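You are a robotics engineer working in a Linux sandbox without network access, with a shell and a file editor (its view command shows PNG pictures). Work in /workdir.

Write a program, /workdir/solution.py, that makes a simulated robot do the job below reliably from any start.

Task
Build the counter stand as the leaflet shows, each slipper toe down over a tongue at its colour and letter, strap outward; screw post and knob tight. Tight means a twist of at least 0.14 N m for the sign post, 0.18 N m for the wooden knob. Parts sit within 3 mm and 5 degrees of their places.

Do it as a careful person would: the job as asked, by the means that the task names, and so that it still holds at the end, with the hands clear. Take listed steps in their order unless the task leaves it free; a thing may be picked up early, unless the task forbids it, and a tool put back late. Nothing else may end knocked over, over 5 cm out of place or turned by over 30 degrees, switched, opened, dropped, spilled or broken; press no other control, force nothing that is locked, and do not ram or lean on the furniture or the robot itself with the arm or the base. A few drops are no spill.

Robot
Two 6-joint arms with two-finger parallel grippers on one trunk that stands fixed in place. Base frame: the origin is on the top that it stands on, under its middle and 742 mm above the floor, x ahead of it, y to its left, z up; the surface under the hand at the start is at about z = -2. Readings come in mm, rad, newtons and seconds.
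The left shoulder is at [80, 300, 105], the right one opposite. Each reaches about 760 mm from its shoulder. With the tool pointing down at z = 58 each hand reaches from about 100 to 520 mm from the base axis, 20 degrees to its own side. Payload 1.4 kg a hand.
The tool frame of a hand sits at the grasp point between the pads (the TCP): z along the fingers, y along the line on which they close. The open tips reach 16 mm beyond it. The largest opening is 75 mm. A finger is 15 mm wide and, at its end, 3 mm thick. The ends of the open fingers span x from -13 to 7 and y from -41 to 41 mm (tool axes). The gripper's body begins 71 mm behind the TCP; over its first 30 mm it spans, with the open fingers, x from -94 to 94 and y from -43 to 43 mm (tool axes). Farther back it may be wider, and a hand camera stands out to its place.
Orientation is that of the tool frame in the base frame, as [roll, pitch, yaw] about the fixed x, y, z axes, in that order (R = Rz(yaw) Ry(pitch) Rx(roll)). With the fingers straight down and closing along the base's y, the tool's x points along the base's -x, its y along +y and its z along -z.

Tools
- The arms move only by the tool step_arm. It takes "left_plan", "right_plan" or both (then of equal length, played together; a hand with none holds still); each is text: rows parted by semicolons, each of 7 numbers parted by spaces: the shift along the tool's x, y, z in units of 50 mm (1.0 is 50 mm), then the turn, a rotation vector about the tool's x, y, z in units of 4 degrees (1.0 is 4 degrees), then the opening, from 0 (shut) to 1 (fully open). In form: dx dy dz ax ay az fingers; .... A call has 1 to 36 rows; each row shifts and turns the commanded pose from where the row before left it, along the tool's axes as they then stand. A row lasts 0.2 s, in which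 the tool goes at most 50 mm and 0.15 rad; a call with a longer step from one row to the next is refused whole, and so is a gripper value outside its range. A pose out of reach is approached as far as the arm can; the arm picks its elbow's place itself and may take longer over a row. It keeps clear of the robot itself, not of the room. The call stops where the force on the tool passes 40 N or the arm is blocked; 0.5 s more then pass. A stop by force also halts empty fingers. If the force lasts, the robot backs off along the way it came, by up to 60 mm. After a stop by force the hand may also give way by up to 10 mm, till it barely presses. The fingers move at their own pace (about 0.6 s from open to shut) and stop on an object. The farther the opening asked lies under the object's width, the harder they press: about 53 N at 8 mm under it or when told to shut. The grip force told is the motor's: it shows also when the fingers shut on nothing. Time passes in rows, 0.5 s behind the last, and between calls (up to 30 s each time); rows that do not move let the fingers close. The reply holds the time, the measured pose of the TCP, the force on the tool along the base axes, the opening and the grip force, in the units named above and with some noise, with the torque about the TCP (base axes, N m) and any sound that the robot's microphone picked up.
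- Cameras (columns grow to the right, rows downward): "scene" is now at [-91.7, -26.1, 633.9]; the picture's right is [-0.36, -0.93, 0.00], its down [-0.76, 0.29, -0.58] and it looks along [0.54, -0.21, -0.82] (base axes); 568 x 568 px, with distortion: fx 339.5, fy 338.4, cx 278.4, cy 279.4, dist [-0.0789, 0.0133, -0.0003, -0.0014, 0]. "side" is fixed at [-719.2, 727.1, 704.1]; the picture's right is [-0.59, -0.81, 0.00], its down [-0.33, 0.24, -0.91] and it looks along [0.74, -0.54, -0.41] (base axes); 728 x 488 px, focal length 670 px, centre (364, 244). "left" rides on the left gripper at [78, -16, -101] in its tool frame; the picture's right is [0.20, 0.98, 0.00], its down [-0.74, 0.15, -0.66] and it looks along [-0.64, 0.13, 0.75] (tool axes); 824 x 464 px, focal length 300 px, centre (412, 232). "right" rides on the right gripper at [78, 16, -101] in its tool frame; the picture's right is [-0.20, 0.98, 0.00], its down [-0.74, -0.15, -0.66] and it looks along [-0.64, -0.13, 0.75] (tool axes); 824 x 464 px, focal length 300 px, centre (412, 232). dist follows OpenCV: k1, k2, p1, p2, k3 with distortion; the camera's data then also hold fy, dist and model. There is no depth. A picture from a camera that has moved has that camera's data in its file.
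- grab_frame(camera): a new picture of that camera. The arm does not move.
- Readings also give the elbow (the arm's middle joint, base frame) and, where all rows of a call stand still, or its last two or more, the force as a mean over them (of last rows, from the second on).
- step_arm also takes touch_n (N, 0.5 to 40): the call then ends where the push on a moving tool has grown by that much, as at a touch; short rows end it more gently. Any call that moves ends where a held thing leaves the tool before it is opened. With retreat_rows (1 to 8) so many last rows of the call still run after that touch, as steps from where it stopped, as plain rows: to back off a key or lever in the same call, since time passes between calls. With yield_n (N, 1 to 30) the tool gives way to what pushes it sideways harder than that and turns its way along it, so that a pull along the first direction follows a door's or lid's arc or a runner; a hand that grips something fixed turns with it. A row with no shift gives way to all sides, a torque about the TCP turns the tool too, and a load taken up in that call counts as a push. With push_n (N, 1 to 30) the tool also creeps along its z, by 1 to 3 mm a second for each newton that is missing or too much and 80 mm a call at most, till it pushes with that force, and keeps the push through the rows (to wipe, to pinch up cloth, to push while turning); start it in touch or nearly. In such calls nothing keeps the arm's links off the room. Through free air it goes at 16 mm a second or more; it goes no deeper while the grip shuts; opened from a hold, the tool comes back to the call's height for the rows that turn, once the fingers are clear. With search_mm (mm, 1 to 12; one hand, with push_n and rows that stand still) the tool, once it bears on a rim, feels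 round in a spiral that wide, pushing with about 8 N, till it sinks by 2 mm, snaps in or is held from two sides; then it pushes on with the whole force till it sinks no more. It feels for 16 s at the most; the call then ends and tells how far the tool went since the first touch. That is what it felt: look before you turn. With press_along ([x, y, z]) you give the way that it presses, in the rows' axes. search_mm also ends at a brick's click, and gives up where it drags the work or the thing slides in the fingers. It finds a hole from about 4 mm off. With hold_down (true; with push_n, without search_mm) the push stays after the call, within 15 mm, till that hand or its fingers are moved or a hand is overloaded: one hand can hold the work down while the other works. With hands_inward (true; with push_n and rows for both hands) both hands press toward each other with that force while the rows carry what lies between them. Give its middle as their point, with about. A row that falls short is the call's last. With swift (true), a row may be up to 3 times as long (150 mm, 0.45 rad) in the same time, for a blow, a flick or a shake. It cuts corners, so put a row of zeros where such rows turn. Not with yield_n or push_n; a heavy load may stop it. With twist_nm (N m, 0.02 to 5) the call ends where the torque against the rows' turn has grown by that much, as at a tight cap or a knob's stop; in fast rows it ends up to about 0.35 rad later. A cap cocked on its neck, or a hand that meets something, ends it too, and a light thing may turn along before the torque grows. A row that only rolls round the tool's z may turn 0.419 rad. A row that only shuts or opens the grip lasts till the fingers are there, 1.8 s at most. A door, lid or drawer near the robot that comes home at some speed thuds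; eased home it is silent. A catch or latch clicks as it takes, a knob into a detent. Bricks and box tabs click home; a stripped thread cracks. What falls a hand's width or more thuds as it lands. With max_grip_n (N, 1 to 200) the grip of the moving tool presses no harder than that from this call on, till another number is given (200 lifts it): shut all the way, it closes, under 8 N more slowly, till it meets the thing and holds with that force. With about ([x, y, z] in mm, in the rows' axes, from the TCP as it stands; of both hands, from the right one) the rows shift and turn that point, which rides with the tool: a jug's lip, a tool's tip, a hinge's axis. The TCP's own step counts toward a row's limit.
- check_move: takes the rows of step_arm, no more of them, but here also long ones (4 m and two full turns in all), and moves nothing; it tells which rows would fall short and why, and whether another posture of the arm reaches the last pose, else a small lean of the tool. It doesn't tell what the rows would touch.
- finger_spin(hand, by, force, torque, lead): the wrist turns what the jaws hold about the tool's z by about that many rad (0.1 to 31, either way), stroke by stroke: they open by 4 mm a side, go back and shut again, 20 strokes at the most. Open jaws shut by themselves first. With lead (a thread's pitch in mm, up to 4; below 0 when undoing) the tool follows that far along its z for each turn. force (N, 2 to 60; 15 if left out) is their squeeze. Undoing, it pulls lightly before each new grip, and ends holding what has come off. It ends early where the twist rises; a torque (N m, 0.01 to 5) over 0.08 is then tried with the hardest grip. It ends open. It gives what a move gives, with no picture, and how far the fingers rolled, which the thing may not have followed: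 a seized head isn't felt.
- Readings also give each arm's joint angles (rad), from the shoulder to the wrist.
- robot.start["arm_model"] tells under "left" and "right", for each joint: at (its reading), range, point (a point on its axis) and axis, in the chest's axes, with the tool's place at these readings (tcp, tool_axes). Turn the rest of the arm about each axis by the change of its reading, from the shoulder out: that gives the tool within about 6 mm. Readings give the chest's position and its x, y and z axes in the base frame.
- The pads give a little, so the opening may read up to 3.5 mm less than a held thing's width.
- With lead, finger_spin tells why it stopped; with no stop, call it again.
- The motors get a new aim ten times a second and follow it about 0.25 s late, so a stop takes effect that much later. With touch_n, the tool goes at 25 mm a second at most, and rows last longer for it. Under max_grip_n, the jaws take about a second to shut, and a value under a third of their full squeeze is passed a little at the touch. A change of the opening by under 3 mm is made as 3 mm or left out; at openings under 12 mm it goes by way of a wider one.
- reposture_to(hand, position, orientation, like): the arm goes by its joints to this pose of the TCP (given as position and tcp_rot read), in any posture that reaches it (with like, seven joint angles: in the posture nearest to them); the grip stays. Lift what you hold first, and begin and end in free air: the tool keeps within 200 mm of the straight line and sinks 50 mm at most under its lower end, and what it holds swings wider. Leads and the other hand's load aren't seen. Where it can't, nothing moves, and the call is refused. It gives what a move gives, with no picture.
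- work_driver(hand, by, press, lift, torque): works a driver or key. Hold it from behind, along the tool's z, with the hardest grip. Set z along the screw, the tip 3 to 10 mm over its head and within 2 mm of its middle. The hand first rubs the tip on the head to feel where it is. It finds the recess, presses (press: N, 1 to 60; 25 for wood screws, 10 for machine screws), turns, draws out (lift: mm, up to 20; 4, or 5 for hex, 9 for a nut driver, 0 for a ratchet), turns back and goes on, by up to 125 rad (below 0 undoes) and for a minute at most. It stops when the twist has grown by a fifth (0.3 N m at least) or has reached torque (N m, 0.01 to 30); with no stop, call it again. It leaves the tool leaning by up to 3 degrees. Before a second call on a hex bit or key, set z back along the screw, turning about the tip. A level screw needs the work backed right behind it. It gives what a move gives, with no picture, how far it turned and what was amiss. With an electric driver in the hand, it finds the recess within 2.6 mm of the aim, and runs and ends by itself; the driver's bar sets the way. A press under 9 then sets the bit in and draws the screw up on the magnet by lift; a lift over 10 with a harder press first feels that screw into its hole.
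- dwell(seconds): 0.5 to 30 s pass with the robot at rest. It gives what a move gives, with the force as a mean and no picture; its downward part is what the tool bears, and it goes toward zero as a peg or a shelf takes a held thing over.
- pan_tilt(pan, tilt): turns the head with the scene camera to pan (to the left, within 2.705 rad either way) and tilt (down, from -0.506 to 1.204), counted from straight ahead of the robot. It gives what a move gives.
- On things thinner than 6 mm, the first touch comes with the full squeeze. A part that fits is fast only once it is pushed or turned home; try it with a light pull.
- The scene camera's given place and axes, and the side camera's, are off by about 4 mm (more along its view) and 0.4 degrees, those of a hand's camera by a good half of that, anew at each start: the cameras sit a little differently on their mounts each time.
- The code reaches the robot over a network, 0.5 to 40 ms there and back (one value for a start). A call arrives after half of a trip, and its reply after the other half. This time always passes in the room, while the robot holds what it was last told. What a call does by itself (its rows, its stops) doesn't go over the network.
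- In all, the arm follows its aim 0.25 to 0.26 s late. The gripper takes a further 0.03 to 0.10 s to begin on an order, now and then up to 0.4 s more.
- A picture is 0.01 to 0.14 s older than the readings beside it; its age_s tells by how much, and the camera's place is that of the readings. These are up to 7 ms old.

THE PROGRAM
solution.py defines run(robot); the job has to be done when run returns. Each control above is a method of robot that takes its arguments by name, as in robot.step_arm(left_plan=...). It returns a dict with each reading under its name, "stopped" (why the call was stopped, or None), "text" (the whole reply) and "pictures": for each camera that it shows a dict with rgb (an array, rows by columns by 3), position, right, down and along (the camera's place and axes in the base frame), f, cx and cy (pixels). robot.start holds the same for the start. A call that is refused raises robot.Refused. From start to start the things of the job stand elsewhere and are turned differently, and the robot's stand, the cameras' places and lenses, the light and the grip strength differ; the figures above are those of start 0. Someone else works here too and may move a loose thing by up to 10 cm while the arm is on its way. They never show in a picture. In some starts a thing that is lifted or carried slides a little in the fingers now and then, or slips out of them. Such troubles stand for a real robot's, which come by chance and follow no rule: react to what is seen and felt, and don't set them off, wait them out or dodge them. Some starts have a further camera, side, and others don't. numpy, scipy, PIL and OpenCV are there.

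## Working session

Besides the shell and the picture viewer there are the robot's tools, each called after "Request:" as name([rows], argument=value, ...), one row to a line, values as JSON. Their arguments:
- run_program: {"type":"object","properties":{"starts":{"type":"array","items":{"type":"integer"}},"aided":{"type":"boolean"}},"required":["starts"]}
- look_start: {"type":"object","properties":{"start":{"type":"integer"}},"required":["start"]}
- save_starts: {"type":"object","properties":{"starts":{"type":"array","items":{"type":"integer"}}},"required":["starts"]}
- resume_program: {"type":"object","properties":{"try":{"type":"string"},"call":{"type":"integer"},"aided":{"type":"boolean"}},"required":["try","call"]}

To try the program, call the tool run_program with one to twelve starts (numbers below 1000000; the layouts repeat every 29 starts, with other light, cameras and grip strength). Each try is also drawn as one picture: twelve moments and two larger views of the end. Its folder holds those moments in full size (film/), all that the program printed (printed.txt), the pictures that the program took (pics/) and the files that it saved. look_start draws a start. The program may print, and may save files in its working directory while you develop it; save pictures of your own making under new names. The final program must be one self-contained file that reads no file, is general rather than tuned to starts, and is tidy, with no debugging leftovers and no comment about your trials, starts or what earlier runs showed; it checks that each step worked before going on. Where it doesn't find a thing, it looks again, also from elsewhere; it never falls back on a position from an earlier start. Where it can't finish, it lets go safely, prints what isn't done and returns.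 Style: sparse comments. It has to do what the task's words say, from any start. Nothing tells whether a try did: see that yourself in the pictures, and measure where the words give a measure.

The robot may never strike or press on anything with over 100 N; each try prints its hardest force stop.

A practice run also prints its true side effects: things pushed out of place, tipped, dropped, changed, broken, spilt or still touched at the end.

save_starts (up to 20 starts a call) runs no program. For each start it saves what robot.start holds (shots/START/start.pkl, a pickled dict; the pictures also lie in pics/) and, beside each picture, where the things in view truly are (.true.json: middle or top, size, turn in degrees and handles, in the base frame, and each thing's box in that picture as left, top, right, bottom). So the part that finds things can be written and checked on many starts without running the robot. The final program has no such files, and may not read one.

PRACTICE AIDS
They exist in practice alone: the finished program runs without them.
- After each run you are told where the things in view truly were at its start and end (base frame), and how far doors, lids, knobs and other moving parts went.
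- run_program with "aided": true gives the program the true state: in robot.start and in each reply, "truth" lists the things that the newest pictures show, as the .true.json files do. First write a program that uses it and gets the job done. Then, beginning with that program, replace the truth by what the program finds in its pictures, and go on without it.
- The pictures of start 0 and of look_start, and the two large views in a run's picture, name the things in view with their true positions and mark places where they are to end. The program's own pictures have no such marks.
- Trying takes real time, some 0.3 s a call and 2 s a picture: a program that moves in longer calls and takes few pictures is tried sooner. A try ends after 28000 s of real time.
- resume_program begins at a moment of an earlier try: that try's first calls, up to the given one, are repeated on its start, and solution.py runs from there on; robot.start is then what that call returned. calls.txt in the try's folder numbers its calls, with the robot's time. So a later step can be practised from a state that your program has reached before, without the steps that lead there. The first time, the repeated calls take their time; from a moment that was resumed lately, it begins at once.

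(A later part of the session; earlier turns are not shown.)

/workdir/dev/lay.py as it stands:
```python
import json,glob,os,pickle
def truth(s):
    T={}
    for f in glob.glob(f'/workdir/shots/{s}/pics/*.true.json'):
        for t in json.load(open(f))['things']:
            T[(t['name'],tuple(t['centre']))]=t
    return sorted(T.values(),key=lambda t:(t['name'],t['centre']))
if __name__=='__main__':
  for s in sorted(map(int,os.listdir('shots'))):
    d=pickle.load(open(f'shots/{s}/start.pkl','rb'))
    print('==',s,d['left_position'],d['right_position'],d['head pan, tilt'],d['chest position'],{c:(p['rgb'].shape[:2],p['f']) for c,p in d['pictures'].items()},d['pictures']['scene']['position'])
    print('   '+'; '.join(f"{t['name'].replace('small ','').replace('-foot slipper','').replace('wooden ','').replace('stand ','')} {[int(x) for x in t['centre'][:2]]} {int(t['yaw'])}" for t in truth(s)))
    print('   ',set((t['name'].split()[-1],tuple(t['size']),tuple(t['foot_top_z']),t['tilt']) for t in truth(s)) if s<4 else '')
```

View /workdir/v/a.jpg

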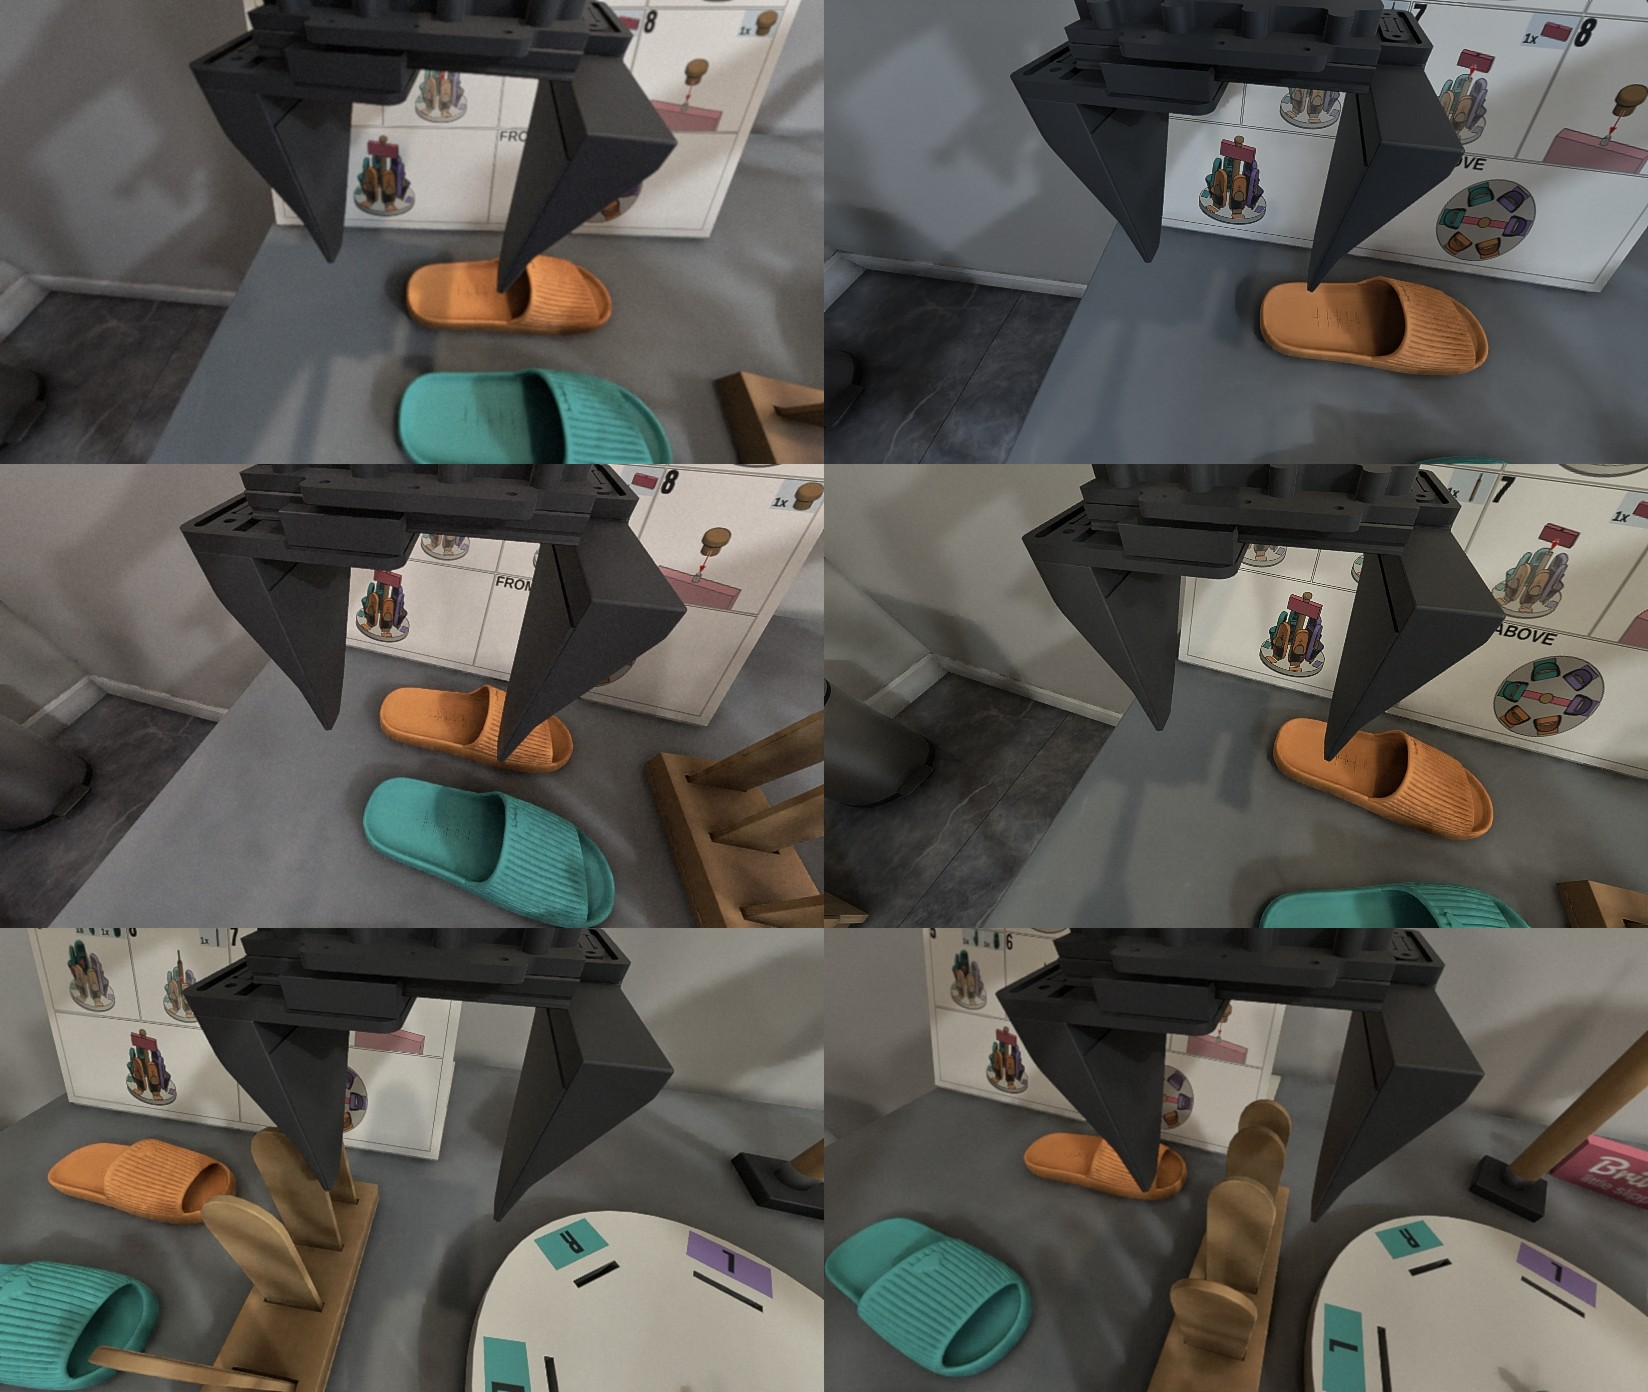

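```bash
cd /workdir; cat > dev/kin.py <<'E'
import numpy as np
from scipy.spatial.transform import Rotation as Rot

UP = np.array([0.0, 0.0, 1.0])
JOINTS = [0, 1, 3, 4, 5, 6]


def unit(v):
    v = np.asarray(v, float)
    return v / np.linalg.norm(v)


def cross(a, b):
    return np.array([a[1] * b[2] - a[2] * b[1], a[2] * b[0] - a[0] * b[2], a[0] * b[1] - a[1] * b[0]])


def rot(v):
    a = float(np.linalg.norm(v))
    if a < 1e-12:
        return np.eye(3)
    x, y, z = np.asarray(v) / a
    K = np.array([[0, -z, y], [z, 0, -x], [-y, x, 0]])
    return np.eye(3) + np.sin(a) * K + (1 - np.cos(a)) * K @ K


def rotvec(R):
    v = 0.5 * np.array([R[2, 1] - R[1, 2], R[0, 2] - R[2, 0], R[1, 0] - R[0, 1]])
    s, c = np.linalg.norm(v), 0.5 * (np.trace(R) - 1)
    if s < 1e-6:
        return v if c > 0 else Rot.from_matrix(R).as_rotvec()
    return v * (np.arctan2(s, c) / s)


def rz(a):
    return rot([0, 0, a])


def pose(R=None, p=None):
    T = np.eye(4)
    if R is not None:
        T[:3, :3] = R
    if p is not None:
        T[:3, 3] = p
    return T


def inv(T):
    return pose(T[:3, :3].T, -T[:3, :3].T @ T[:3, 3])


def at(T, p):
    return np.asarray(p, float) @ T[:3, :3].T + T[:3, 3]


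def axes(z, y):
    z = unit(z)
    y = unit(y - np.dot(y, z) * z)
    return np.column_stack([cross(y, z), y, z])


def wrap(a):
    return (a + np.pi) % (2 * np.pi) - np.pi


class Chain:
    def __init__(self, model, chest):
        self.q0 = np.array(model["at"])[JOINTS]
        self.lo, self.hi = np.array(model["range"])[JOINTS].T
        self.points = np.array(model["point"])[JOINTS] + chest
        self.axes = np.array([unit(a) for a in np.array(model["axis"])[JOINTS]])
        u, _, vt = np.linalg.svd(np.array(model["tool_axes"]).T)
        self.tool = pose(u @ vt, np.array(model["tcp"]) + chest)

    def frames(self, q):
        R, t, out = np.eye(3), np.zeros(3), []
        for p, a, d in zip(self.points, self.axes, q - self.q0):
            r = rot(a * d)
            t = t + R @ (p - r @ p)
            R = R @ r
            out.append((R @ p + t, R @ a))
        return pose(R, t) @ self.tool, out

    def fk(self, q):
        return self.frames(q)[0]

    def jac(self, q):
        T, fr = self.frames(q)
        return T, np.array([np.r_[cross(a, T[:3, 3] - p), a] for p, a in fr]).T

    def ik(self, T, q, n=60):
        q = np.array(q, float)
        W = np.array([1, 1, 1, 200, 200, 200.0])
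        for _ in range(n):
            F, J = self.jac(q)
            e = np.r_[T[:3, 3] - F[:3, 3], rotvec(T[:3, :3] @ F[:3, :3].T)] * W
            if np.linalg.norm(e) < 0.05:
                break
            J = J * W[:, None]
            d = np.linalg.solve(J.T @ J + 20 * np.eye(6), J.T @ e)
            q = np.clip(q + d * min(1, 0.5 / np.abs(d).max()), self.lo, self.hi)
        return q, np.linalg.norm(e)
E
cat > dev/t1.py <<'E'

import pickle, os, time
def run(robot):
    print(os.getcwd(), os.listdir('.'), os.path.exists('/workdir/dev'))
    st = {'r': robot.start}
    log = []
    def meas(h):
        r = st['r']
        return pose(Rot.from_euler('xyz', r[h + '_tcp_rot']).as_matrix(), r[h + '_position'])
    cmd = {h: meas(h) for h in ('left', 'right')}
    def go(h, T, g=1, **kw):
        A = cmd[h]
        d = inv(A) @ T
        w = rotvec(d[:3, :3])
        n = int(max(np.linalg.norm(d[:3, 3]) / 30, np.linalg.norm(w) / 0.12)) + 1
        rows = []
        P = A
        for i in range(1, n + 1):
            Q = A @ pose(rot(w * i / n), d[:3, 3] * i / n)
            s = inv(P) @ Q
            rows.append(' '.join('%.5f' % x for x in [*(s[:3, 3] / 50), *(np.degrees(rotvec(s[:3, :3])) / 4), g]))
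            P = Q
        st['r'] = r = robot.step_arm(**{h + '_plan': ';'.join(rows)}, **kw)
        cmd[h] = T
        M = meas(h)
        print(r['time_s'], h, r['stopped'], 'err', (M[:3, 3] - T[:3, 3]).round(1), np.degrees(rotvec(M[:3, :3] @ T[:3, :3].T)).round(1), r[h + '_contact_force'], r[h + '_torque'], list(r.get('pictures', {})))
        return r
    def R(yaw, pitch):
        y, p = np.radians([yaw, pitch])
        return rz(y) @ axes([np.cos(p), 0, -np.sin(p)], np.array([0, 1., 0]))
    r = go('left', pose(R(0, 80), [398, 295, 190]))
    print(r['text']); print({k: v for k, v in r.items() if k not in ('text', 'pictures')})
    for (p, y, pi) in [([450, 250, 260], 0, 10), ([500, 300, 260], 0, 10), ([500, 150, 260], 0, 10), ([500, 150, 180], 0, 10), ([500, 300, 180], 0, 10), ([480, 300, 130], 0, 30), ([480, 150, 130], 0, 30)]:
        go('left', pose(R(y, pi), p))
        r = robot.grab_frame(camera='left')
    print(r['text']); print(r.keys())
    r = robot.check_move(left_plan='0 0 -2 0 0 0 1; -10 0 0 0 0 0 1')
    print(r)
    for i in range(3):
        go('left', cmd['left'])
E
cat dev/kin.py dev/t1.py > solution.py
```

```text
(no output)
```

Request:
run_program(starts=[0], aided=true)

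```text
start 0: the program ran to its end; ended at 15 s after 19 calls; force stops 0; side effects: none; picture: runs/003_start0/film.png
truly, at the start (base frame, mm): stand base middle [394.0, -194.0, 18.0], turned -82.0 degrees; small orange right-foot slipper middle [388.0, -584.0, 22.0], turned -14.0 degrees; small orange left-foot slipper middle [428.0, 163.0, 22.0], turned -172.0 degrees; small purple right-foot slipper middle [150.0, 161.0, 22.0], turned 86.0 degrees; small purple left-foot slipper middle [573.0, -595.0, 22.0], turned 173.0 degrees; small teal right-foot slipper middle [220.0, -543.0, 22.0], turned -2.0 degrees; small teal left-foot slipper middle [297.0, 160.0, 22.0], turned 177.0 degrees; wooden tongue middle [272.0, 7.0, 64.0], turned -93.0 degrees; wooden tongue middle [306.0, 5.0, 64.0], turned -93.0 degrees; wooden tongue middle [346.0, 2.0, 64.0], turned -93.0 degrees; wooden tongue middle [392.0, 0.0, 64.0], turned -93.0 degrees; wooden tongue middle [432.0, -3.0, 64.0], turned -93.0 degrees; wooden tongue middle [466.0, -5.0, 64.0], turned -93.0 degrees; stand sign middle [202.0, -306.0, 23.0], turned -88.0 degrees; sign post middle [516.0, -383.0, 138.0], turned -85.0 degrees; wooden knob middle [323.0, -389.0, 12.0], turned 174.0 degrees
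truly, at the end (base frame, mm): stand base middle [394.0, -194.0, 18.0], turned -82.0 degrees; small orange right-foot slipper middle [388.0, -584.0, 22.0], turned -14.0 degrees; small orange left-foot slipper middle [428.0, 163.0, 22.0], turned -172.0 degrees; small purple right-foot slipper middle [150.0, 161.0, 22.0], turned 86.0 degrees; small purple left-foot slipper middle [573.0, -595.0, 22.0], turned 173.0 degrees; small teal right-foot slipper middle [220.0, -543.0, 22.0], turned -2.0 degrees; small teal left-foot slipper middle [297.0, 160.0, 22.0], turned 177.0 degrees; wooden tongue middle [272.0, 7.0, 64.0], turned -93.0 degrees; wooden tongue middle [306.0, 5.0, 64.0], turned -93.0 degrees; wooden tongue middle [346.0, 2.0, 64.0], turned -93.0 degrees; wooden tongue middle [392.0, 0.0, 64.0], turned -93.0 degrees; wooden tongue middle [432.0, -3.0, 64.0], turned -93.0 degrees; wooden tongue middle [466.0, -5.0, 64.0], turned -93.0 degrees; stand sign middle [202.0, -306.0, 23.0], turned -88.0 degrees; sign post middle [516.0, -383.0, 138.0], turned -85.0 degrees; wooden knob middle [323.0, -389.0, 12.0], turned 174.0 degrees
'name': 'small orange right-foot slipper', 'centre': [388.0, -584.0, 22.0], 'size': [64.0, 161.0, 48.0], 'yaw': -14.0, 'tilt': 0, 'foot_top_z': [-2.0, 46.0]}, {'name': 'small orange left-foot slipper', 'centre': [428.0, 163.0, 22.0], 'size': [64.0, 161.0, 48.0], 'yaw': -172.0, 'tilt': 0, 'foot_top_z': [-2.0, 46.0]}, {'name': 'small purple right-foot slipper', 'centre': [150.0, 161.0, 22.0], 'size': [64.0, 161.0, 48.0], 'yaw': 86.0, 'tilt': 0, 'foot_top_z': [-2.0, 46.0]}, {'name': 'small purple left-foot slipper', 'centre': [573.0, -595.0, 22.0], 'size': [64.0, 161.0, 48.0], 'yaw': 173.0, 'tilt': 0, 'foot_top_z': [-2.0, 46.0]}, {'name':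 'small teal right-foot slipper', 'centre': [220.0, -543.0, 22.0], 'size': [64.0, 161.0, 48.0], 'yaw': -2.0, 'tilt': 0, 'foot_top_z': [-2.0, 46.0]}, {'name': 'small teal left-foot slipper', 'centre': [297.0, 160.0, 22.0], 'size': [64.0, 161.0, 48.0], 'yaw': 177.0, 'tilt': 0, 'foot_top_z': [-2.0, 46.0]}, {'name': 'wooden tongue', 'centre': [272.0, 7.0, 64.0], 'size': [36.0, 4.0, 122.0], 'yaw': -93.0, 'tilt': 3, 'foot_top_z': [3.0, 126.0]}, {'name': 'wooden tongue', 'centre': [306.0, 5.0, 64.0], 'size': [36.0, 4.0, 122.0], 'yaw': -93.0, 'tilt': 3, 'foot_top_z': [3.0, 126.0]}, {'name': 'wooden tongue', 'centre': [346.0, 2.0, 64.0], 'size': [36.0, 4.0, 122.0], 'yaw': -93.0, 'tilt': 3, 'foot_top_z': [3.0, 126.0]}, {'name': 'wooden tongue', 'centre': [392.0, 0.0, 64.0], 'size': [36.0, 4.0, 122.0], 'yaw': -93.0, 'tilt': 3, 'foot_top_z': [3.0, 126.0]}, {'name': 'wooden tongue', 'centre': [432.0, -3.0, 64.0], 'size': [36.0, 4.0, 122.0], 'yaw': -93.0, 'tilt': 3, 'foot_top_z': [3.0, 126.0]}, {'name': 'wooden tongue', 'centre': [466.0, -5.0, 64.0], 'size': [36.0, 4.0, 122.0], 'yaw': -93.0, 'tilt': 3, 'foot_top_z': [3.0, 126.0]}, {'name': 'stand sign', 'centre': [202.0, -306.0, 23.0], 'size': [120.0, 20.0, 50.0], 'yaw': -88.0, 'tilt': 0, 'foot_top_z': [-2.0, 48.0]}, {'name': 'sign post', 'centre': [516.0, -383.0, 138.0], 'size': [25.0, 25.0, 251.0], 'yaw': -85.0, 'tilt': 0, 'foot_top_z': [12.0, 263.0]}, {'name': 'wooden knob', 'centre': [323.0, -389.0, 12.0], 'size': [32.0, 32.0, 28.0], 'yaw': 174.0, 'tilt': 0, 'foot_top_z': [-2.0, 26.0]}], 'pictures': {}}
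13.5 left None err [-0.9  1.2  1.1] [-0.4 -0.3 -0.4] [-3.8, 2.4, -1.1] [-0.06, -0.03, -0.05] []
14.2 left None err [-0.9  1.2  1.1] [-0.4 -0.3 -0.4] [-3.7, 2.4, -1.1] [-0.03, -0.05, -0.06] []
15.0 left None err [-0.9  1.2  1.1] [-0.4 -0.3 -0.4] [-3.7, 2.0, -1.0] [0.01, -0.05, -0.08] []
```

```bash
cd /workdir; ls runs/003_start0 runs/003_start0/*/; cut -c1-900 runs/003_start0/printed.txt; cat runs/003_start0/calls.txt | cut -c1-200
```

```text
runs/003_start0:
calls.txt
film
film.png
pics
printed.txt
solution.py

runs/003_start0/film/:
00_0s.png
01_0s.png
02_5s.png
03_5s.png
04_5s.png
05_5s.png
06_11s.png
07_11s.png
08_11s.png
09_11s.png
10_15s.png
11_15s.png

runs/003_start0/pics/:
000_left.json
000_left.png
000_right.json
000_right.png
000_scene.json
000_scene.png
000_side.json
000_side.png
003_left.json
003_left.png
006_left.json
006_left.png
008_left.json
008_left.png
010_left.json
010_left.png
012_left.json
012_left.png
015_left.json
015_left.png
017_left.json
017_left.png
/workdir/runs/003_start0 ['.link', 'solution.py', 'printed.txt', 'pics'] True
1.2 left None err [ 1.8 -1.3 -5.1] [-0.3  0.7 -0.3] [-1.9, 0.9, -3.5] [-0.07, -0.08, -0.02] []
time_s: 1.2
left_position: [399.8, 293.7, 184.9]
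left_tcp_rot: [-3.136, 0.163, 3.138]
left_contact_force: [-1.9, 0.9, -3.5]
left_torque: [-0.07, -0.08, -0.02]
left_finger_gap: 75.1
left_finger_force: 0.0
left_joint angles: [0.016, 0.319, 0.0, 1.196, 1.464, 1.567, 0.01]
left_elbow: [163.0, 298.0, 356.1]
right_position: [397.8, -293.9, 120.6]
right_tcp_rot: [3.127, -0.023, 3.14]
right_contact_force: [-0.4, -0.1, -0.3]
right_torque: [0.01, 0.01, 0.0]
right_finger_gap: 75.1
right_finger_force: 0.1
right_joint angles: [0.009, 0.454, 0.0, 1.288, 1.422, 1.555, 0.012]
right_elbow: [196.0, -299.0, 342.1]
left joints allow a turn about the tool's z of: [2.094, -2.094]
chest position: [-0.1, 0.1, 105.1]
chest axes: [[1.0, 0.0, 0.0], [0.0, 1.0, 0.0], [0.0, 0.0, 1.0]]
head pan, tilt: [-0.365, 0.955]
{'stopped': None, 'time_s': 1.2, 'left_position': [399.8, 293.7, 184.9], 'left_tcp_rot': [-3.136, 0.163, 3.138], 'left_contact_force': [-1.9, 0.9, -3.5], 'left_torque': [-0.07, -0.08, -0.02], 'left_finger_gap': 75.1, 'left_finger_force': 0.0, 'left_joint angles': [0.016, 0.319, 0.0, 1.196, 1.464, 1.567, 0.01], 'left_elbow': [163.0, 298.0, 356.1], 'right_position': [397.8, -293.9, 120.6], 'right_tcp_rot': [3.127, -0.023, 3.14], 'right_contact_force': [-0.4, -0.1, -0.3], 'right_torque': [0.01, 0.01, 0.0], 'right_finger_gap': 75.1, 'right_finger_force': 0.1, 'right_joint angles': [0.009, 0.454, 0.0, 1.288, 1.422, 1.555, 0.012], 'right_elbow': [196.0, -299.0, 342.1], "left joints allow a turn about the tool's z of": [2.094, -2.094], 'chest position': [-0.1, 0.1, 105.1], 'chest axes': [[1.0, 0.0, 0.0], [0.0, 1.0, 0.0], [0.0, 0.0, 1.0]], 'head pan, tilt': [-0.365, 0.955], 'truth': [{'name': 's
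3.9 left None err [ 1.4  0.3 -1.8] [-0.3  0.8 -0.3] [0.4, 0.0, 0.5] [0.01, 0.14, -0.04] []
5.1 left None err [-4.1 -1.6 -4. ] [-0.2  0.9  0.2] [-4.3, -1.4, -3.1] [-0.02, 0.01, 0.05] []
6.8 left None err [-2.7  2.2 -2.7] [ 0.5  0.6 -0.3] [-1.6, 2.6, -0.2] [0.12, 0.09, -0.14] []
8.0 left None err [0.2 0.8 6.2] [ 0.1 -0.2 -0.3] [0.0, 0.2, 3.0] [0.09, 0.13, 0.04] []
9.8 left None err [-0.5 -1.9 -4.8] [-0.2  1.   0.2] [1.7, -0.3, 0.9] [-0.02, 0.09, 0.11] []
10.9 left None err [-2.4 -1.7  0.6] [ 0.1 -0.8  0.3] [-1.5, -0.3, -0.2] [0.0, -0.08, 0.0] []
12.7 left None err [-0.9  1.2  1. ] [-0.4 -0.3 -0.3] [-5.5, 3.8, -2.7] [-0.07, -0.08, -0.11] []
taken
dict_keys(['stopped', 'text', 'taken', 'truth', 'pictures'])
{'stopped': None, 'text': "left hand would fall short: row 2 (row 2: the arm can't take that pose from this posture; short by 268.0 mm and 0.0 rad; no clear posture reaches the last pose from here)", 'left hand would fall short': "row 2 (row 2: the arm can't take that pose from this posture; short by 268.0 mm and 0.0 rad; no clear posture reaches the last pose from here)", 'truth': [{'name': 'stand base', 'centre': [394.0, -194.0, 18.0], 'size': [250.0, 250.0, 40.0], 'yaw': -82.0, 'tilt': 0, 'foot_top_z': [-2.0, 38.0]}, {'name': 'small orange right-foot slipper', 'centre': [388.0, -584.0, 22.0], 'size': [64.0, 161.0, 48.0], 'yaw': -14.0, 'tilt': 0, 'foot_top_z': [-2.0, 46.0]}, {'name': 'small orange left-foot slipper', 'centre': [428.0, 163.0, 22.0], 'size': [64.0, 161.0, 48.0], 'yaw': -172.0, 'tilt': 0, 'foot_top_z': [-2.0, 46.0]}, {'name': 'small purple right-foot slipper', 'centre': [
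13.5 left None err [-0.9  1.2  1.1] [-0.4 -0.3 -0.4] [-3.8, 2.4, -1.1] [-0.06, -0.03, -0.05] []
14.2 left None err [-0.9  1.2  1.1] [-0.4 -0.3 -0.4] [-3.7, 2.4, -1.1] [-0.03, -0.05, -0.06] []
15.0 left None err [-0.9  1.2  1.1] [-0.4 -0.3 -0.4] [-3.7, 2.0, -1.0] [0.01, -0.05, -0.08] []
1 1.2 s step_arm
2 3.9 s step_arm
3 3.9 s grab_frame
4 5.1 s step_arm
5 5.1 s grab_frame
6 6.8 s step_arm
7 6.9 s grab_frame
8 8.0 s step_arm
9 8.0 s grab_frame
10 9.8 s step_arm
11 9.8 s grab_frame
12 10.9 s step_arm
13 11.0 s grab_frame
14 12.7 s step_arm
15 12.7 s grab_frame
16 12.8 s check_move
17 13.5 s step_arm
18 14.2 s step_arm
19 15.0 s step_arm
```

```bash
cd /workdir; cat > dev/mont.py <<'E'
import sys
from PIL import Image, ImageDraw
# usage: mont.py out cols scale files...   (hand cams are shown rotated 180)
out,cols,sc=sys.argv[1],int(sys.argv[2]),float(sys.argv[3])
ims=[]
for f in sys.argv[4:]:
    im=Image.open(f).convert('RGB')
    if f.endswith(('_left.png','_right.png')): im=im.rotate(180)
    im=im.resize((int(im.width*sc),int(im.height*sc)),Image.LANCZOS)
    ImageDraw.Draw(im).text((3,3),f[-28:],fill=(255,255,0))
    ims.append(im)
w=max(i.width for i in ims);h=max(i.height for i in ims)
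M=Image.new('RGB',(cols*w,(len(ims)+cols-1)//cols*h))
for k,i in enumerate(ims): M.paste(i,(k%cols*w,k//cols*h))
M.save(out,quality=90)
E
python3 dev/mont.py v/a.jpg 2 1 runs/003_start0/pics/0{06,08,10,12,15,17}_left.png
```

```text
(no output)
```

View /workdir/v/a.jpg

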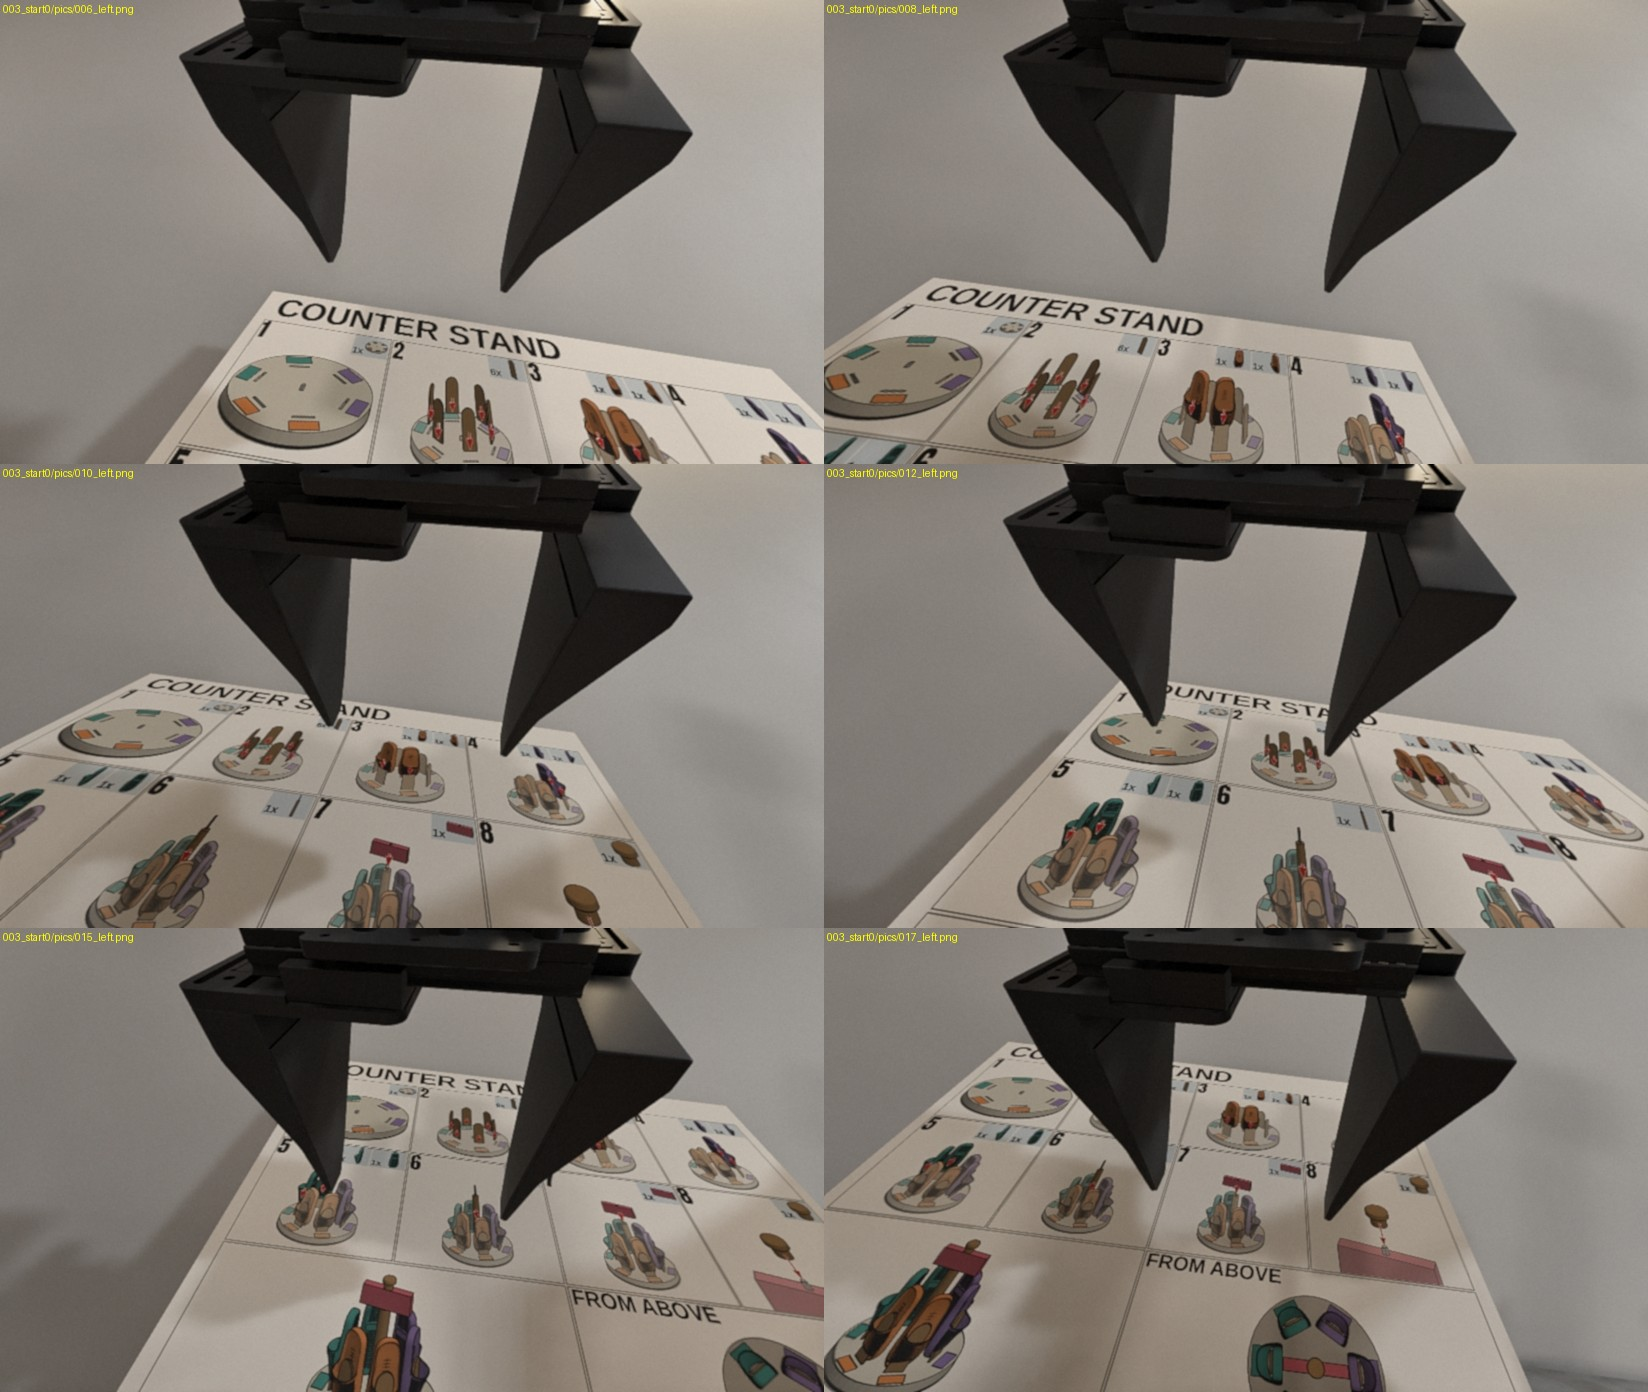

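View /workdir/runs/003_start0/film.png

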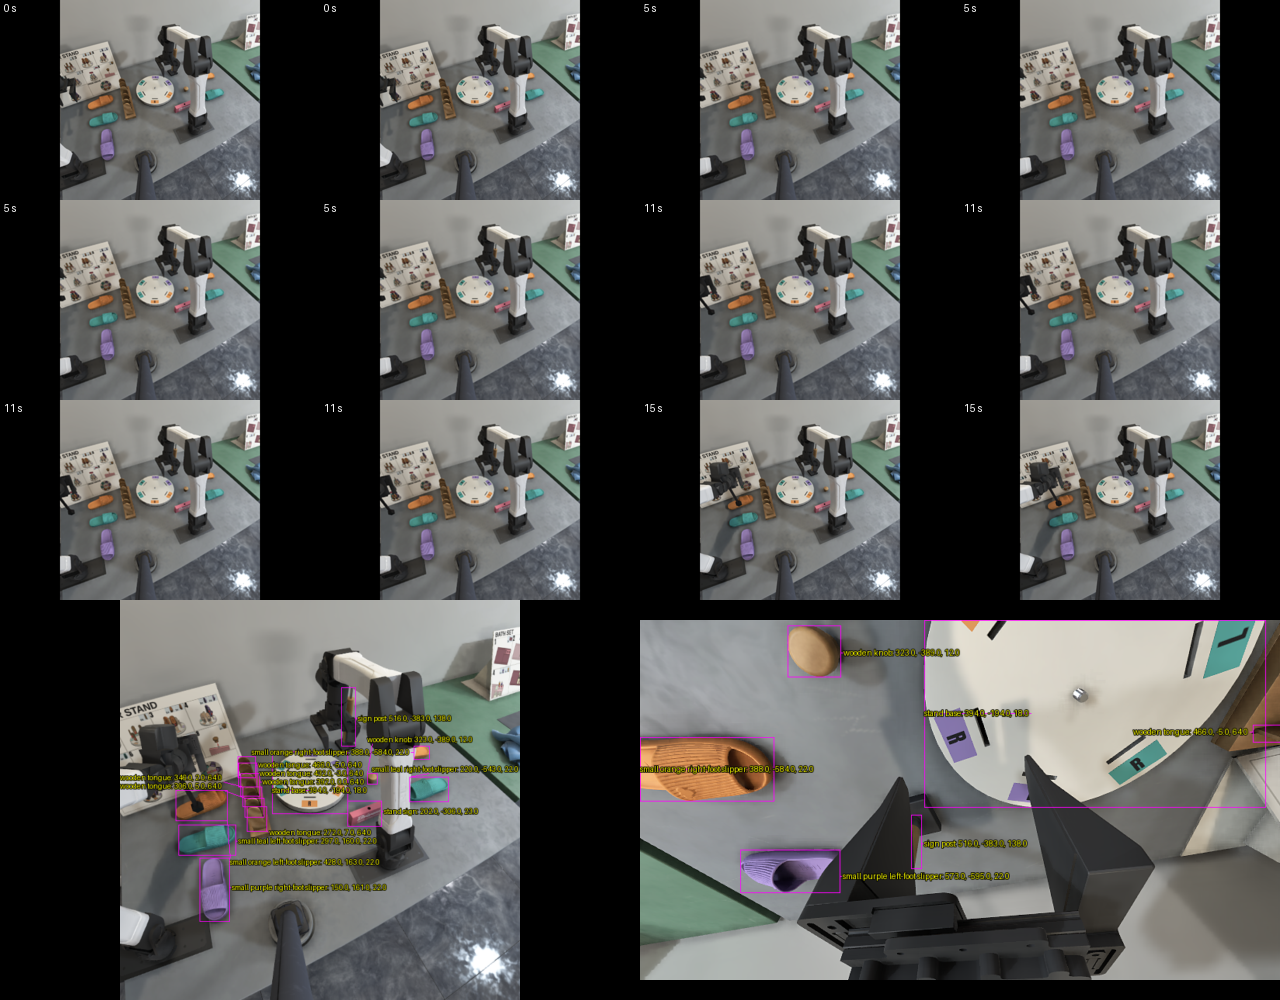

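```bash
cd /workdir
python3 -c "
import sys; sys.path.insert(0,'dev')
from kin import *
import pickle,os
np.set_printoptions(precision=4,suppress=True,linewidth=150)
for h in ('left','right'):
    P=[];A=[];Ts=[]
    for s in os.listdir('shots'):
        d=pickle.load(open(f'shots/{s}/start.pkl','rb'))
        c=Chain(d['arm_model'][h],np.array([0,0,105.]))
        T,fr=c.frames(np.array([0,0,np.pi/2,0,np.pi/2,0]))
        P.append([f[0] for f in fr]);A.append([f[1] for f in fr]);Ts.append(T)
    print(np.mean(P,0),np.std(P,0).max(),np.mean(A,0),np.mean(Ts,0),np.std(Ts,0),sep='\n')
print([pickle.load(open(f'shots/{s}/start.pkl','rb'))['left_joint angles'] for s in (1,9)])
import lay
print(sorted(lay.truth(s)[1]['foot_top_z'][0] for s in os.listdir('shots')))
"
```

```text
[[ 60.     300.      64.1   ]
 [ 80.0055 299.9813 105.    ]
 [ 79.9941 299.9766 369.0312]
 [324.9895 299.9824 429.0238]
 [398.984  300.0136 468.5268]
 [434.2874 300.0083 429.0308]]
0.05948658109483833
[[ 0.  0. -1.]
 [-0.  1.  0.]
 [-0.  1. -0.]
 [-0.  1. -0.]
 [ 0. -0.  1.]
 [-1. -0.  0.]]
[[ -0.      -0.       1.     565.2832]
 [ -0.       1.       0.     300.0019]
 [ -1.      -0.      -0.     385.0075]
 [  0.       0.       0.       1.    ]]
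[[0.0001 0.0001 0.     0.0499]
 [0.0001 0.     0.0001 0.0474]
 [0.     0.0001 0.0001 0.0636]
 [0.     0.     0.     0.    ]]
[[  60.     -300.       64.1   ]
 [  80.001  -299.9852  105.    ]
 [  79.975  -299.9792  369.0266]
 [ 324.9844 -299.972   429.0289]
 [ 398.9924 -300.0061  468.5302]
 [ 434.2866 -299.9945  429.0284]]
0.05519835105866935
[[ 0.  0.  1.]
 [-0.  1.  0.]
 [-0.  1. -0.]
 [-0.  1. -0.]
 [-0.  0. -1.]
 [ 1. -0. -0.]]
[[   0.       -0.        1.      565.2836]
 [  -0.        1.        0.     -299.9999]
 [  -1.       -0.        0.      385.0369]
 [   0.        0.        0.        1.    ]]
[[0.0001 0.0001 0.     0.0534]
 [0.0001 0.     0.0001 0.0434]
 [0.     0.0001 0.0001 0.0561]
 [0.     0.     0.     0.    ]]
[[-1.086, 0.38, 0.0, 1.419, 1.326, 1.581, -1.077], [-1.019, 0.038, 0.0, 1.696, 1.426, 1.573, -1.016]]
[-9.0, -9.0, -9.0, -9.0, -9.0, -8.0, -8.0, -8.0, -7.0, -7.0, -6.0, -6.0, -6.0, -5.0, -5.0, -4.0, -4.0, -4.0, -4.0, -2.0, -2.0, -2.0, -2.0, -1.0, -1.0, -1.0, -1.0, 0.0, 0.0]
```

```bash
cd /workdir; python3 - <<'E'
s=open('dev/kin.py').read()
s=s[:s.index('class Chain')]
s=s.replace("import numpy as np\nfrom scipy.spatial.transform import Rotation as Rot\n","import cv2\nimport numpy as np\nfrom scipy import ndimage, optimize\nfrom scipy.spatial.transform import Rotation as Rot\n").replace("JOINTS = [0, 1, 3, 4, 5, 6]\n","DEG = np.pi / 180\n")
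s+='''def rx(a):
    return rot([a, 0, 0])


def ry(a):
    return rot([0, a, 0])


def shifted(T, d):
    return pose(T[:3, :3], T[:3, 3] + d)


def heading(v):
    return float(np.arctan2(v[1], v[0]))


def polar(a):
    return np.array([np.cos(a), np.sin(a), 0.0])


def blend(A, B, t):
    return pose(rot(rotvec(B[:3, :3] @ A[:3, :3].T) * t) @ A[:3, :3], A[:3, 3] * (1 - t) + B[:3, 3] * t)


def apart(A, B):
    return float(np.linalg.norm(A[:3, 3] - B[:3, 3])), float(np.linalg.norm(rotvec(A[:3, :3] @ B[:3, :3].T)))
'''
open('dev/geo.py','w').write(s)
E
cat > dev/kin.py <<'E'
# Kinematics. Joints are counted alike for both arms: yaw, shoulder, elbow, wrist pitch, wrist yaw, roll.

TOOL0 = np.array([[0, 0, 1], [0, 1, 0], [-1, 0, 0.0]])
LINKS = np.array([[20, 0, 105], [0, 0, 264], [245, 0, 60], [74, 0, 0], [0, 0, 0], [166.3, 0, -44]], float)
AXIS = (2, 1, 1, 1, 2, 0)
ZERO = np.array([0, 0, np.pi / 2, 0, 0, 0])


def spin(k, a):
    R = np.zeros(a.shape + (3, 3))
    i, j = (k + 1) % 3, (k + 2) % 3
    R[..., k, k] = 1
    R[..., i, i] = R[..., j, j] = np.cos(a)
    R[..., j, i] = np.sin(a)
    R[..., i, j] = -R[..., j, i]
    return R


class Chain:
    def __init__(self, name):
        self.side = 1 if name == "right" else -1
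        self.foot = np.array([60.0, -300.0 * self.side, 0.0])
        self.lo = np.array([-2.58, -1.535, 0.3, -1.535, -1.535, -2.059])
        self.hi = np.array([2.58, 2.059, 3.0, 1.535, 1.535, 2.059])

    def frames(self, q):
        """Axes of each link and place of its far end; q may be a stack of postures."""
        q = np.asarray(q, float) - ZERO
        R, p, Rs, ps = np.eye(3), self.foot, [], []
        for j in range(6):
            R = R @ spin(AXIS[j], q[..., j])
            p = p + R @ LINKS[j]
            Rs.append(R)
            ps.append(p)
        return Rs, ps

    def fk(self, q):
        Rs, ps = self.frames(q)
        T = np.zeros(ps[5].shape[:-1] + (4, 4))
        T[..., :3, :3], T[..., :3, 3], T[..., 3, 3] = Rs[5] @ TOOL0, ps[5], 1
        return T

    def jac(self, q):
        Rs, ps = self.frames(q)
        roots = [self.foot] + ps[:5]
        return np.array([np.r_[cross(Rs[j][:, AXIS[j]], ps[5] - roots[j]), Rs[j][:, AXIS[j]]] for j in range(6)]).T

    def ik(self, T):
        """Joint angles, and the room left to the nearest joint limit (below 0: out of reach)."""
        R = T[..., :3, :3] @ TOOL0.T
        w = T[..., :3, 3] - R @ LINKS[5] - self.foot
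        yaw, r = np.arctan2(w[..., 1], w[..., 0]), np.hypot(w[..., 0], w[..., 1])
        R = spin(2, -yaw) @ R
        swing = np.arcsin(np.clip(R[..., 1, 0], -1, 1))
        pitch = np.arctan2(-R[..., 2, 0], R[..., 0, 0])
        roll = np.arctan2(-R[..., 1, 2], R[..., 1, 1])
        x, z = r - 20 - 74 * np.cos(pitch), w[..., 2] - 105 + 74 * np.sin(pitch)
        d, a, b = np.hypot(x, z), 264.0, np.hypot(245, 60)
        c = (d * d - a * a - b * b) / (2 * a * b)
        bend = np.arccos(np.clip(c, -1, 1))
        q2 = np.arctan2(x, z) - np.arctan2(b * np.sin(bend), a + b * np.cos(bend))
        q3 = bend + np.arctan2(60, 245)
        q = np.stack([yaw, q2, q3, wrap(pitch + np.pi / 2 - q2 - q3), swing, roll], -1)
        room = np.minimum(self.room(q), (r - 60) / 200)
        return q, np.where(np.abs(c) > 1, np.minimum(room, 1 - np.abs(c)), room)

    def room(self, q):
        return np.minimum(q - self.lo, self.hi - q).min(-1)
E
cat > dev/t2.py <<'E'

import pickle
class A0:
    def __init__(s, robot, name):
        s.robot, s.name, s.c = robot, name, Chain(name)
        s.read(robot.start); s.qc = s.q.copy(); s.g = 1
    def read(s, r):
        s.r = r
        s.T = pose(Rot.from_euler('xyz', r[s.name + '_tcp_rot']).as_matrix(), r[s.name + '_position'])
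        s.q = s.c.ik(s.T)[0]
    def go(s, q, **kw):
        q = np.array(q, float)
        n = 1
        while True:
            Ts = s.c.fk(np.linspace(s.qc, q, n + 1))
            if all(apart(a, b)[0] < 40 and apart(a, b)[1] < .14 for a, b in zip(Ts, Ts[1:])): break
            n += 1
        rows = []
        for a, b in zip(Ts, Ts[1:]):
            d = inv(a) @ b
            rows.append(' '.join('%.5f' % x for x in [*(d[:3, 3] / 50), *(rotvec(d[:3, :3]) / DEG / 4), s.g]))
        rows.append('0 0 0 0 0 0 %f' % s.g)
        for i in range(0, len(rows), 36):
            s.read(s.robot.step_arm(**{s.name + '_plan': ';'.join(rows[i:i + 36])}, **kw))
        s.qc = q
        print(s.r['time_s'], s.name, s.r['stopped'], q.round(2), ((s.q - q) * 1000).round(1), s.r[s.name + '_contact_force'])
CAM = {'left': pose(np.array([[0.2, 0.98, 0], [-.74, .15, -.66], [-.64, .13, .75]]).T, [78, -16, -101]),
       'right': pose(np.array([[-0.2, 0.98, 0], [-.74, -.15, -.66], [-.64, -.13, .75]]).T, [78, 16, -101])}
def tool(p, yaw, pitch, roll=0):
    return pose(rz(yaw * DEG) @ ry(pitch * DEG) @ rx(roll * DEG) @ TOOL0, p)
def view(name, target, dist, yaw, pitch, roll=0):
    T = tool([0, 0, 0], yaw, pitch, roll)
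    loc = CAM[name][:3, 3] + dist * unit([-.3, 0, 1])
    return shifted(T, np.array(target) - at(T, loc))
def run(robot):
    L, R = A0(robot, 'left'), A0(robot, 'right')
    log = []
    def snap(c, tag):
        r = robot.grab_frame(camera=c)
        log.append(dict(tag=tag, cam=c, pic=r['pictures'][c], ql=L.q, qr=R.q, truth=r.get('truth')))
    def to(a, T):
        q, room = a.c.ik(T)
        if room < 0: print('unreachable', q.round(2)); return False
        a.go(q); return True
    to(L, tool([380, 295, 260], 0, 60)); to(R, tool([380, -295, 260], 0, 60))
    for a, t, d, y, p, ro, tag in [
        (R, [377, -216, 20], 230, 15, 80, 0, 'sl'), (R, [387, -59, 12], 150, 35, 60, 0, 'knob'),
        (R, [133, -37, 120], 250, 70, 75, 0, 'sign'), (R, [133, -37, 48], 140, 70, 100, 0, 'sign'), (R, [133, -37, 48], 160, 100, 70, 0, 'sign'),
        (R, [420, -100, 250], 160, 30, 40, 0, 'x'), (R, [552, -5, 240], 150, 30, 10, 0, 'post'), (R, [552, -5, 250], 140, 30, 40, 0, 'post'),
        (R, [480, -100, 200], 160, 30, 40, 0, 'x'), (R, [552, -5, 30], 210, 30, 30, 0, 'foot'), (R, [480, -300, 200], 160, 0, 40, 0, 'x'),
        (L, [360, 161, 20], 300, -20, 80, 0, 'base'), (L, [360, 161, 20], 170, -20, 70, 0, 'stud'), (L, [360, 161, 20], 330, -20, 70, 0, 'base')]:
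        if to(a, view(a.name, t, d, y, p, ro)) and tag != 'x': snap(a.name, tag)
    to(L, tool([330, 80, 300], -40, 20, 0))
    to(R, view('right', [280, 90, 330], 330, 60, -10, 0)); snap('right', 'grip')
    to(L, tool([330, 80, 300], -40, 20, 90)); snap('right', 'grip')
    to(L, tool([330, 80, 300], -40, 20, -90)); snap('right', 'grip')
    L.g = 0
    to(L, tool([330, 80, 300], -40, 20, -90)); L.go(L.qc); snap('right', 'grip'); snap('left', 'shut')
    pickle.dump(log, open('log.pkl', 'wb'))
E
cat dev/geo.py dev/kin.py dev/t2.py > solution.py; python3 -c "
from solution import *
d=pickle.load(open('shots/1/start.pkl','rb'))
class Rb: start=d
for h in ('left','right'):
    a=A0(Rb,h); print(a.q.round(3), d[h+'_joint angles'], apart(a.c.fk(a.q),a.T))
q=np.random.uniform(a.c.lo,a.c.hi,(5,6))*.7; print(a.c.ik(a.c.fk(q))[0]-q)
"
```

```text
[1.086 0.382 1.418 1.326 0.011 1.078] [-1.086, 0.38, 0.0, 1.419, 1.326, 1.581, -1.077] (2.842170943040401e-14, 2.947184165707733e-16)
[0.009 0.456 1.286 1.419 0.011 0.008] [0.009, 0.456, 0.0, 1.286, 1.419, 1.56, 0.009] (1.9895196601282805e-13, 5.911715410012367e-16)
[[ 0.00000000e+00  1.11022302e-16 -3.33066907e-16  4.44089210e-16
   0.00000000e+00  4.16333634e-17]
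 [ 0.00000000e+00  0.00000000e+00  0.00000000e+00  3.33066907e-16
   0.00000000e+00  0.00000000e+00]
 [ 0.00000000e+00 -1.11022302e-15  1.94289029e-15 -5.55111512e-16
  -2.22044605e-16  0.00000000e+00]
 [ 7.77156117e-16  0.00000000e+00  2.22044605e-16  0.00000000e+00
   0.00000000e+00 -6.66133815e-16]
 [ 3.14159265e+00  5.71728483e-01  1.01329698e-01 -3.32220954e+00
   1.89558128e+00  3.14159265e+00]]
```

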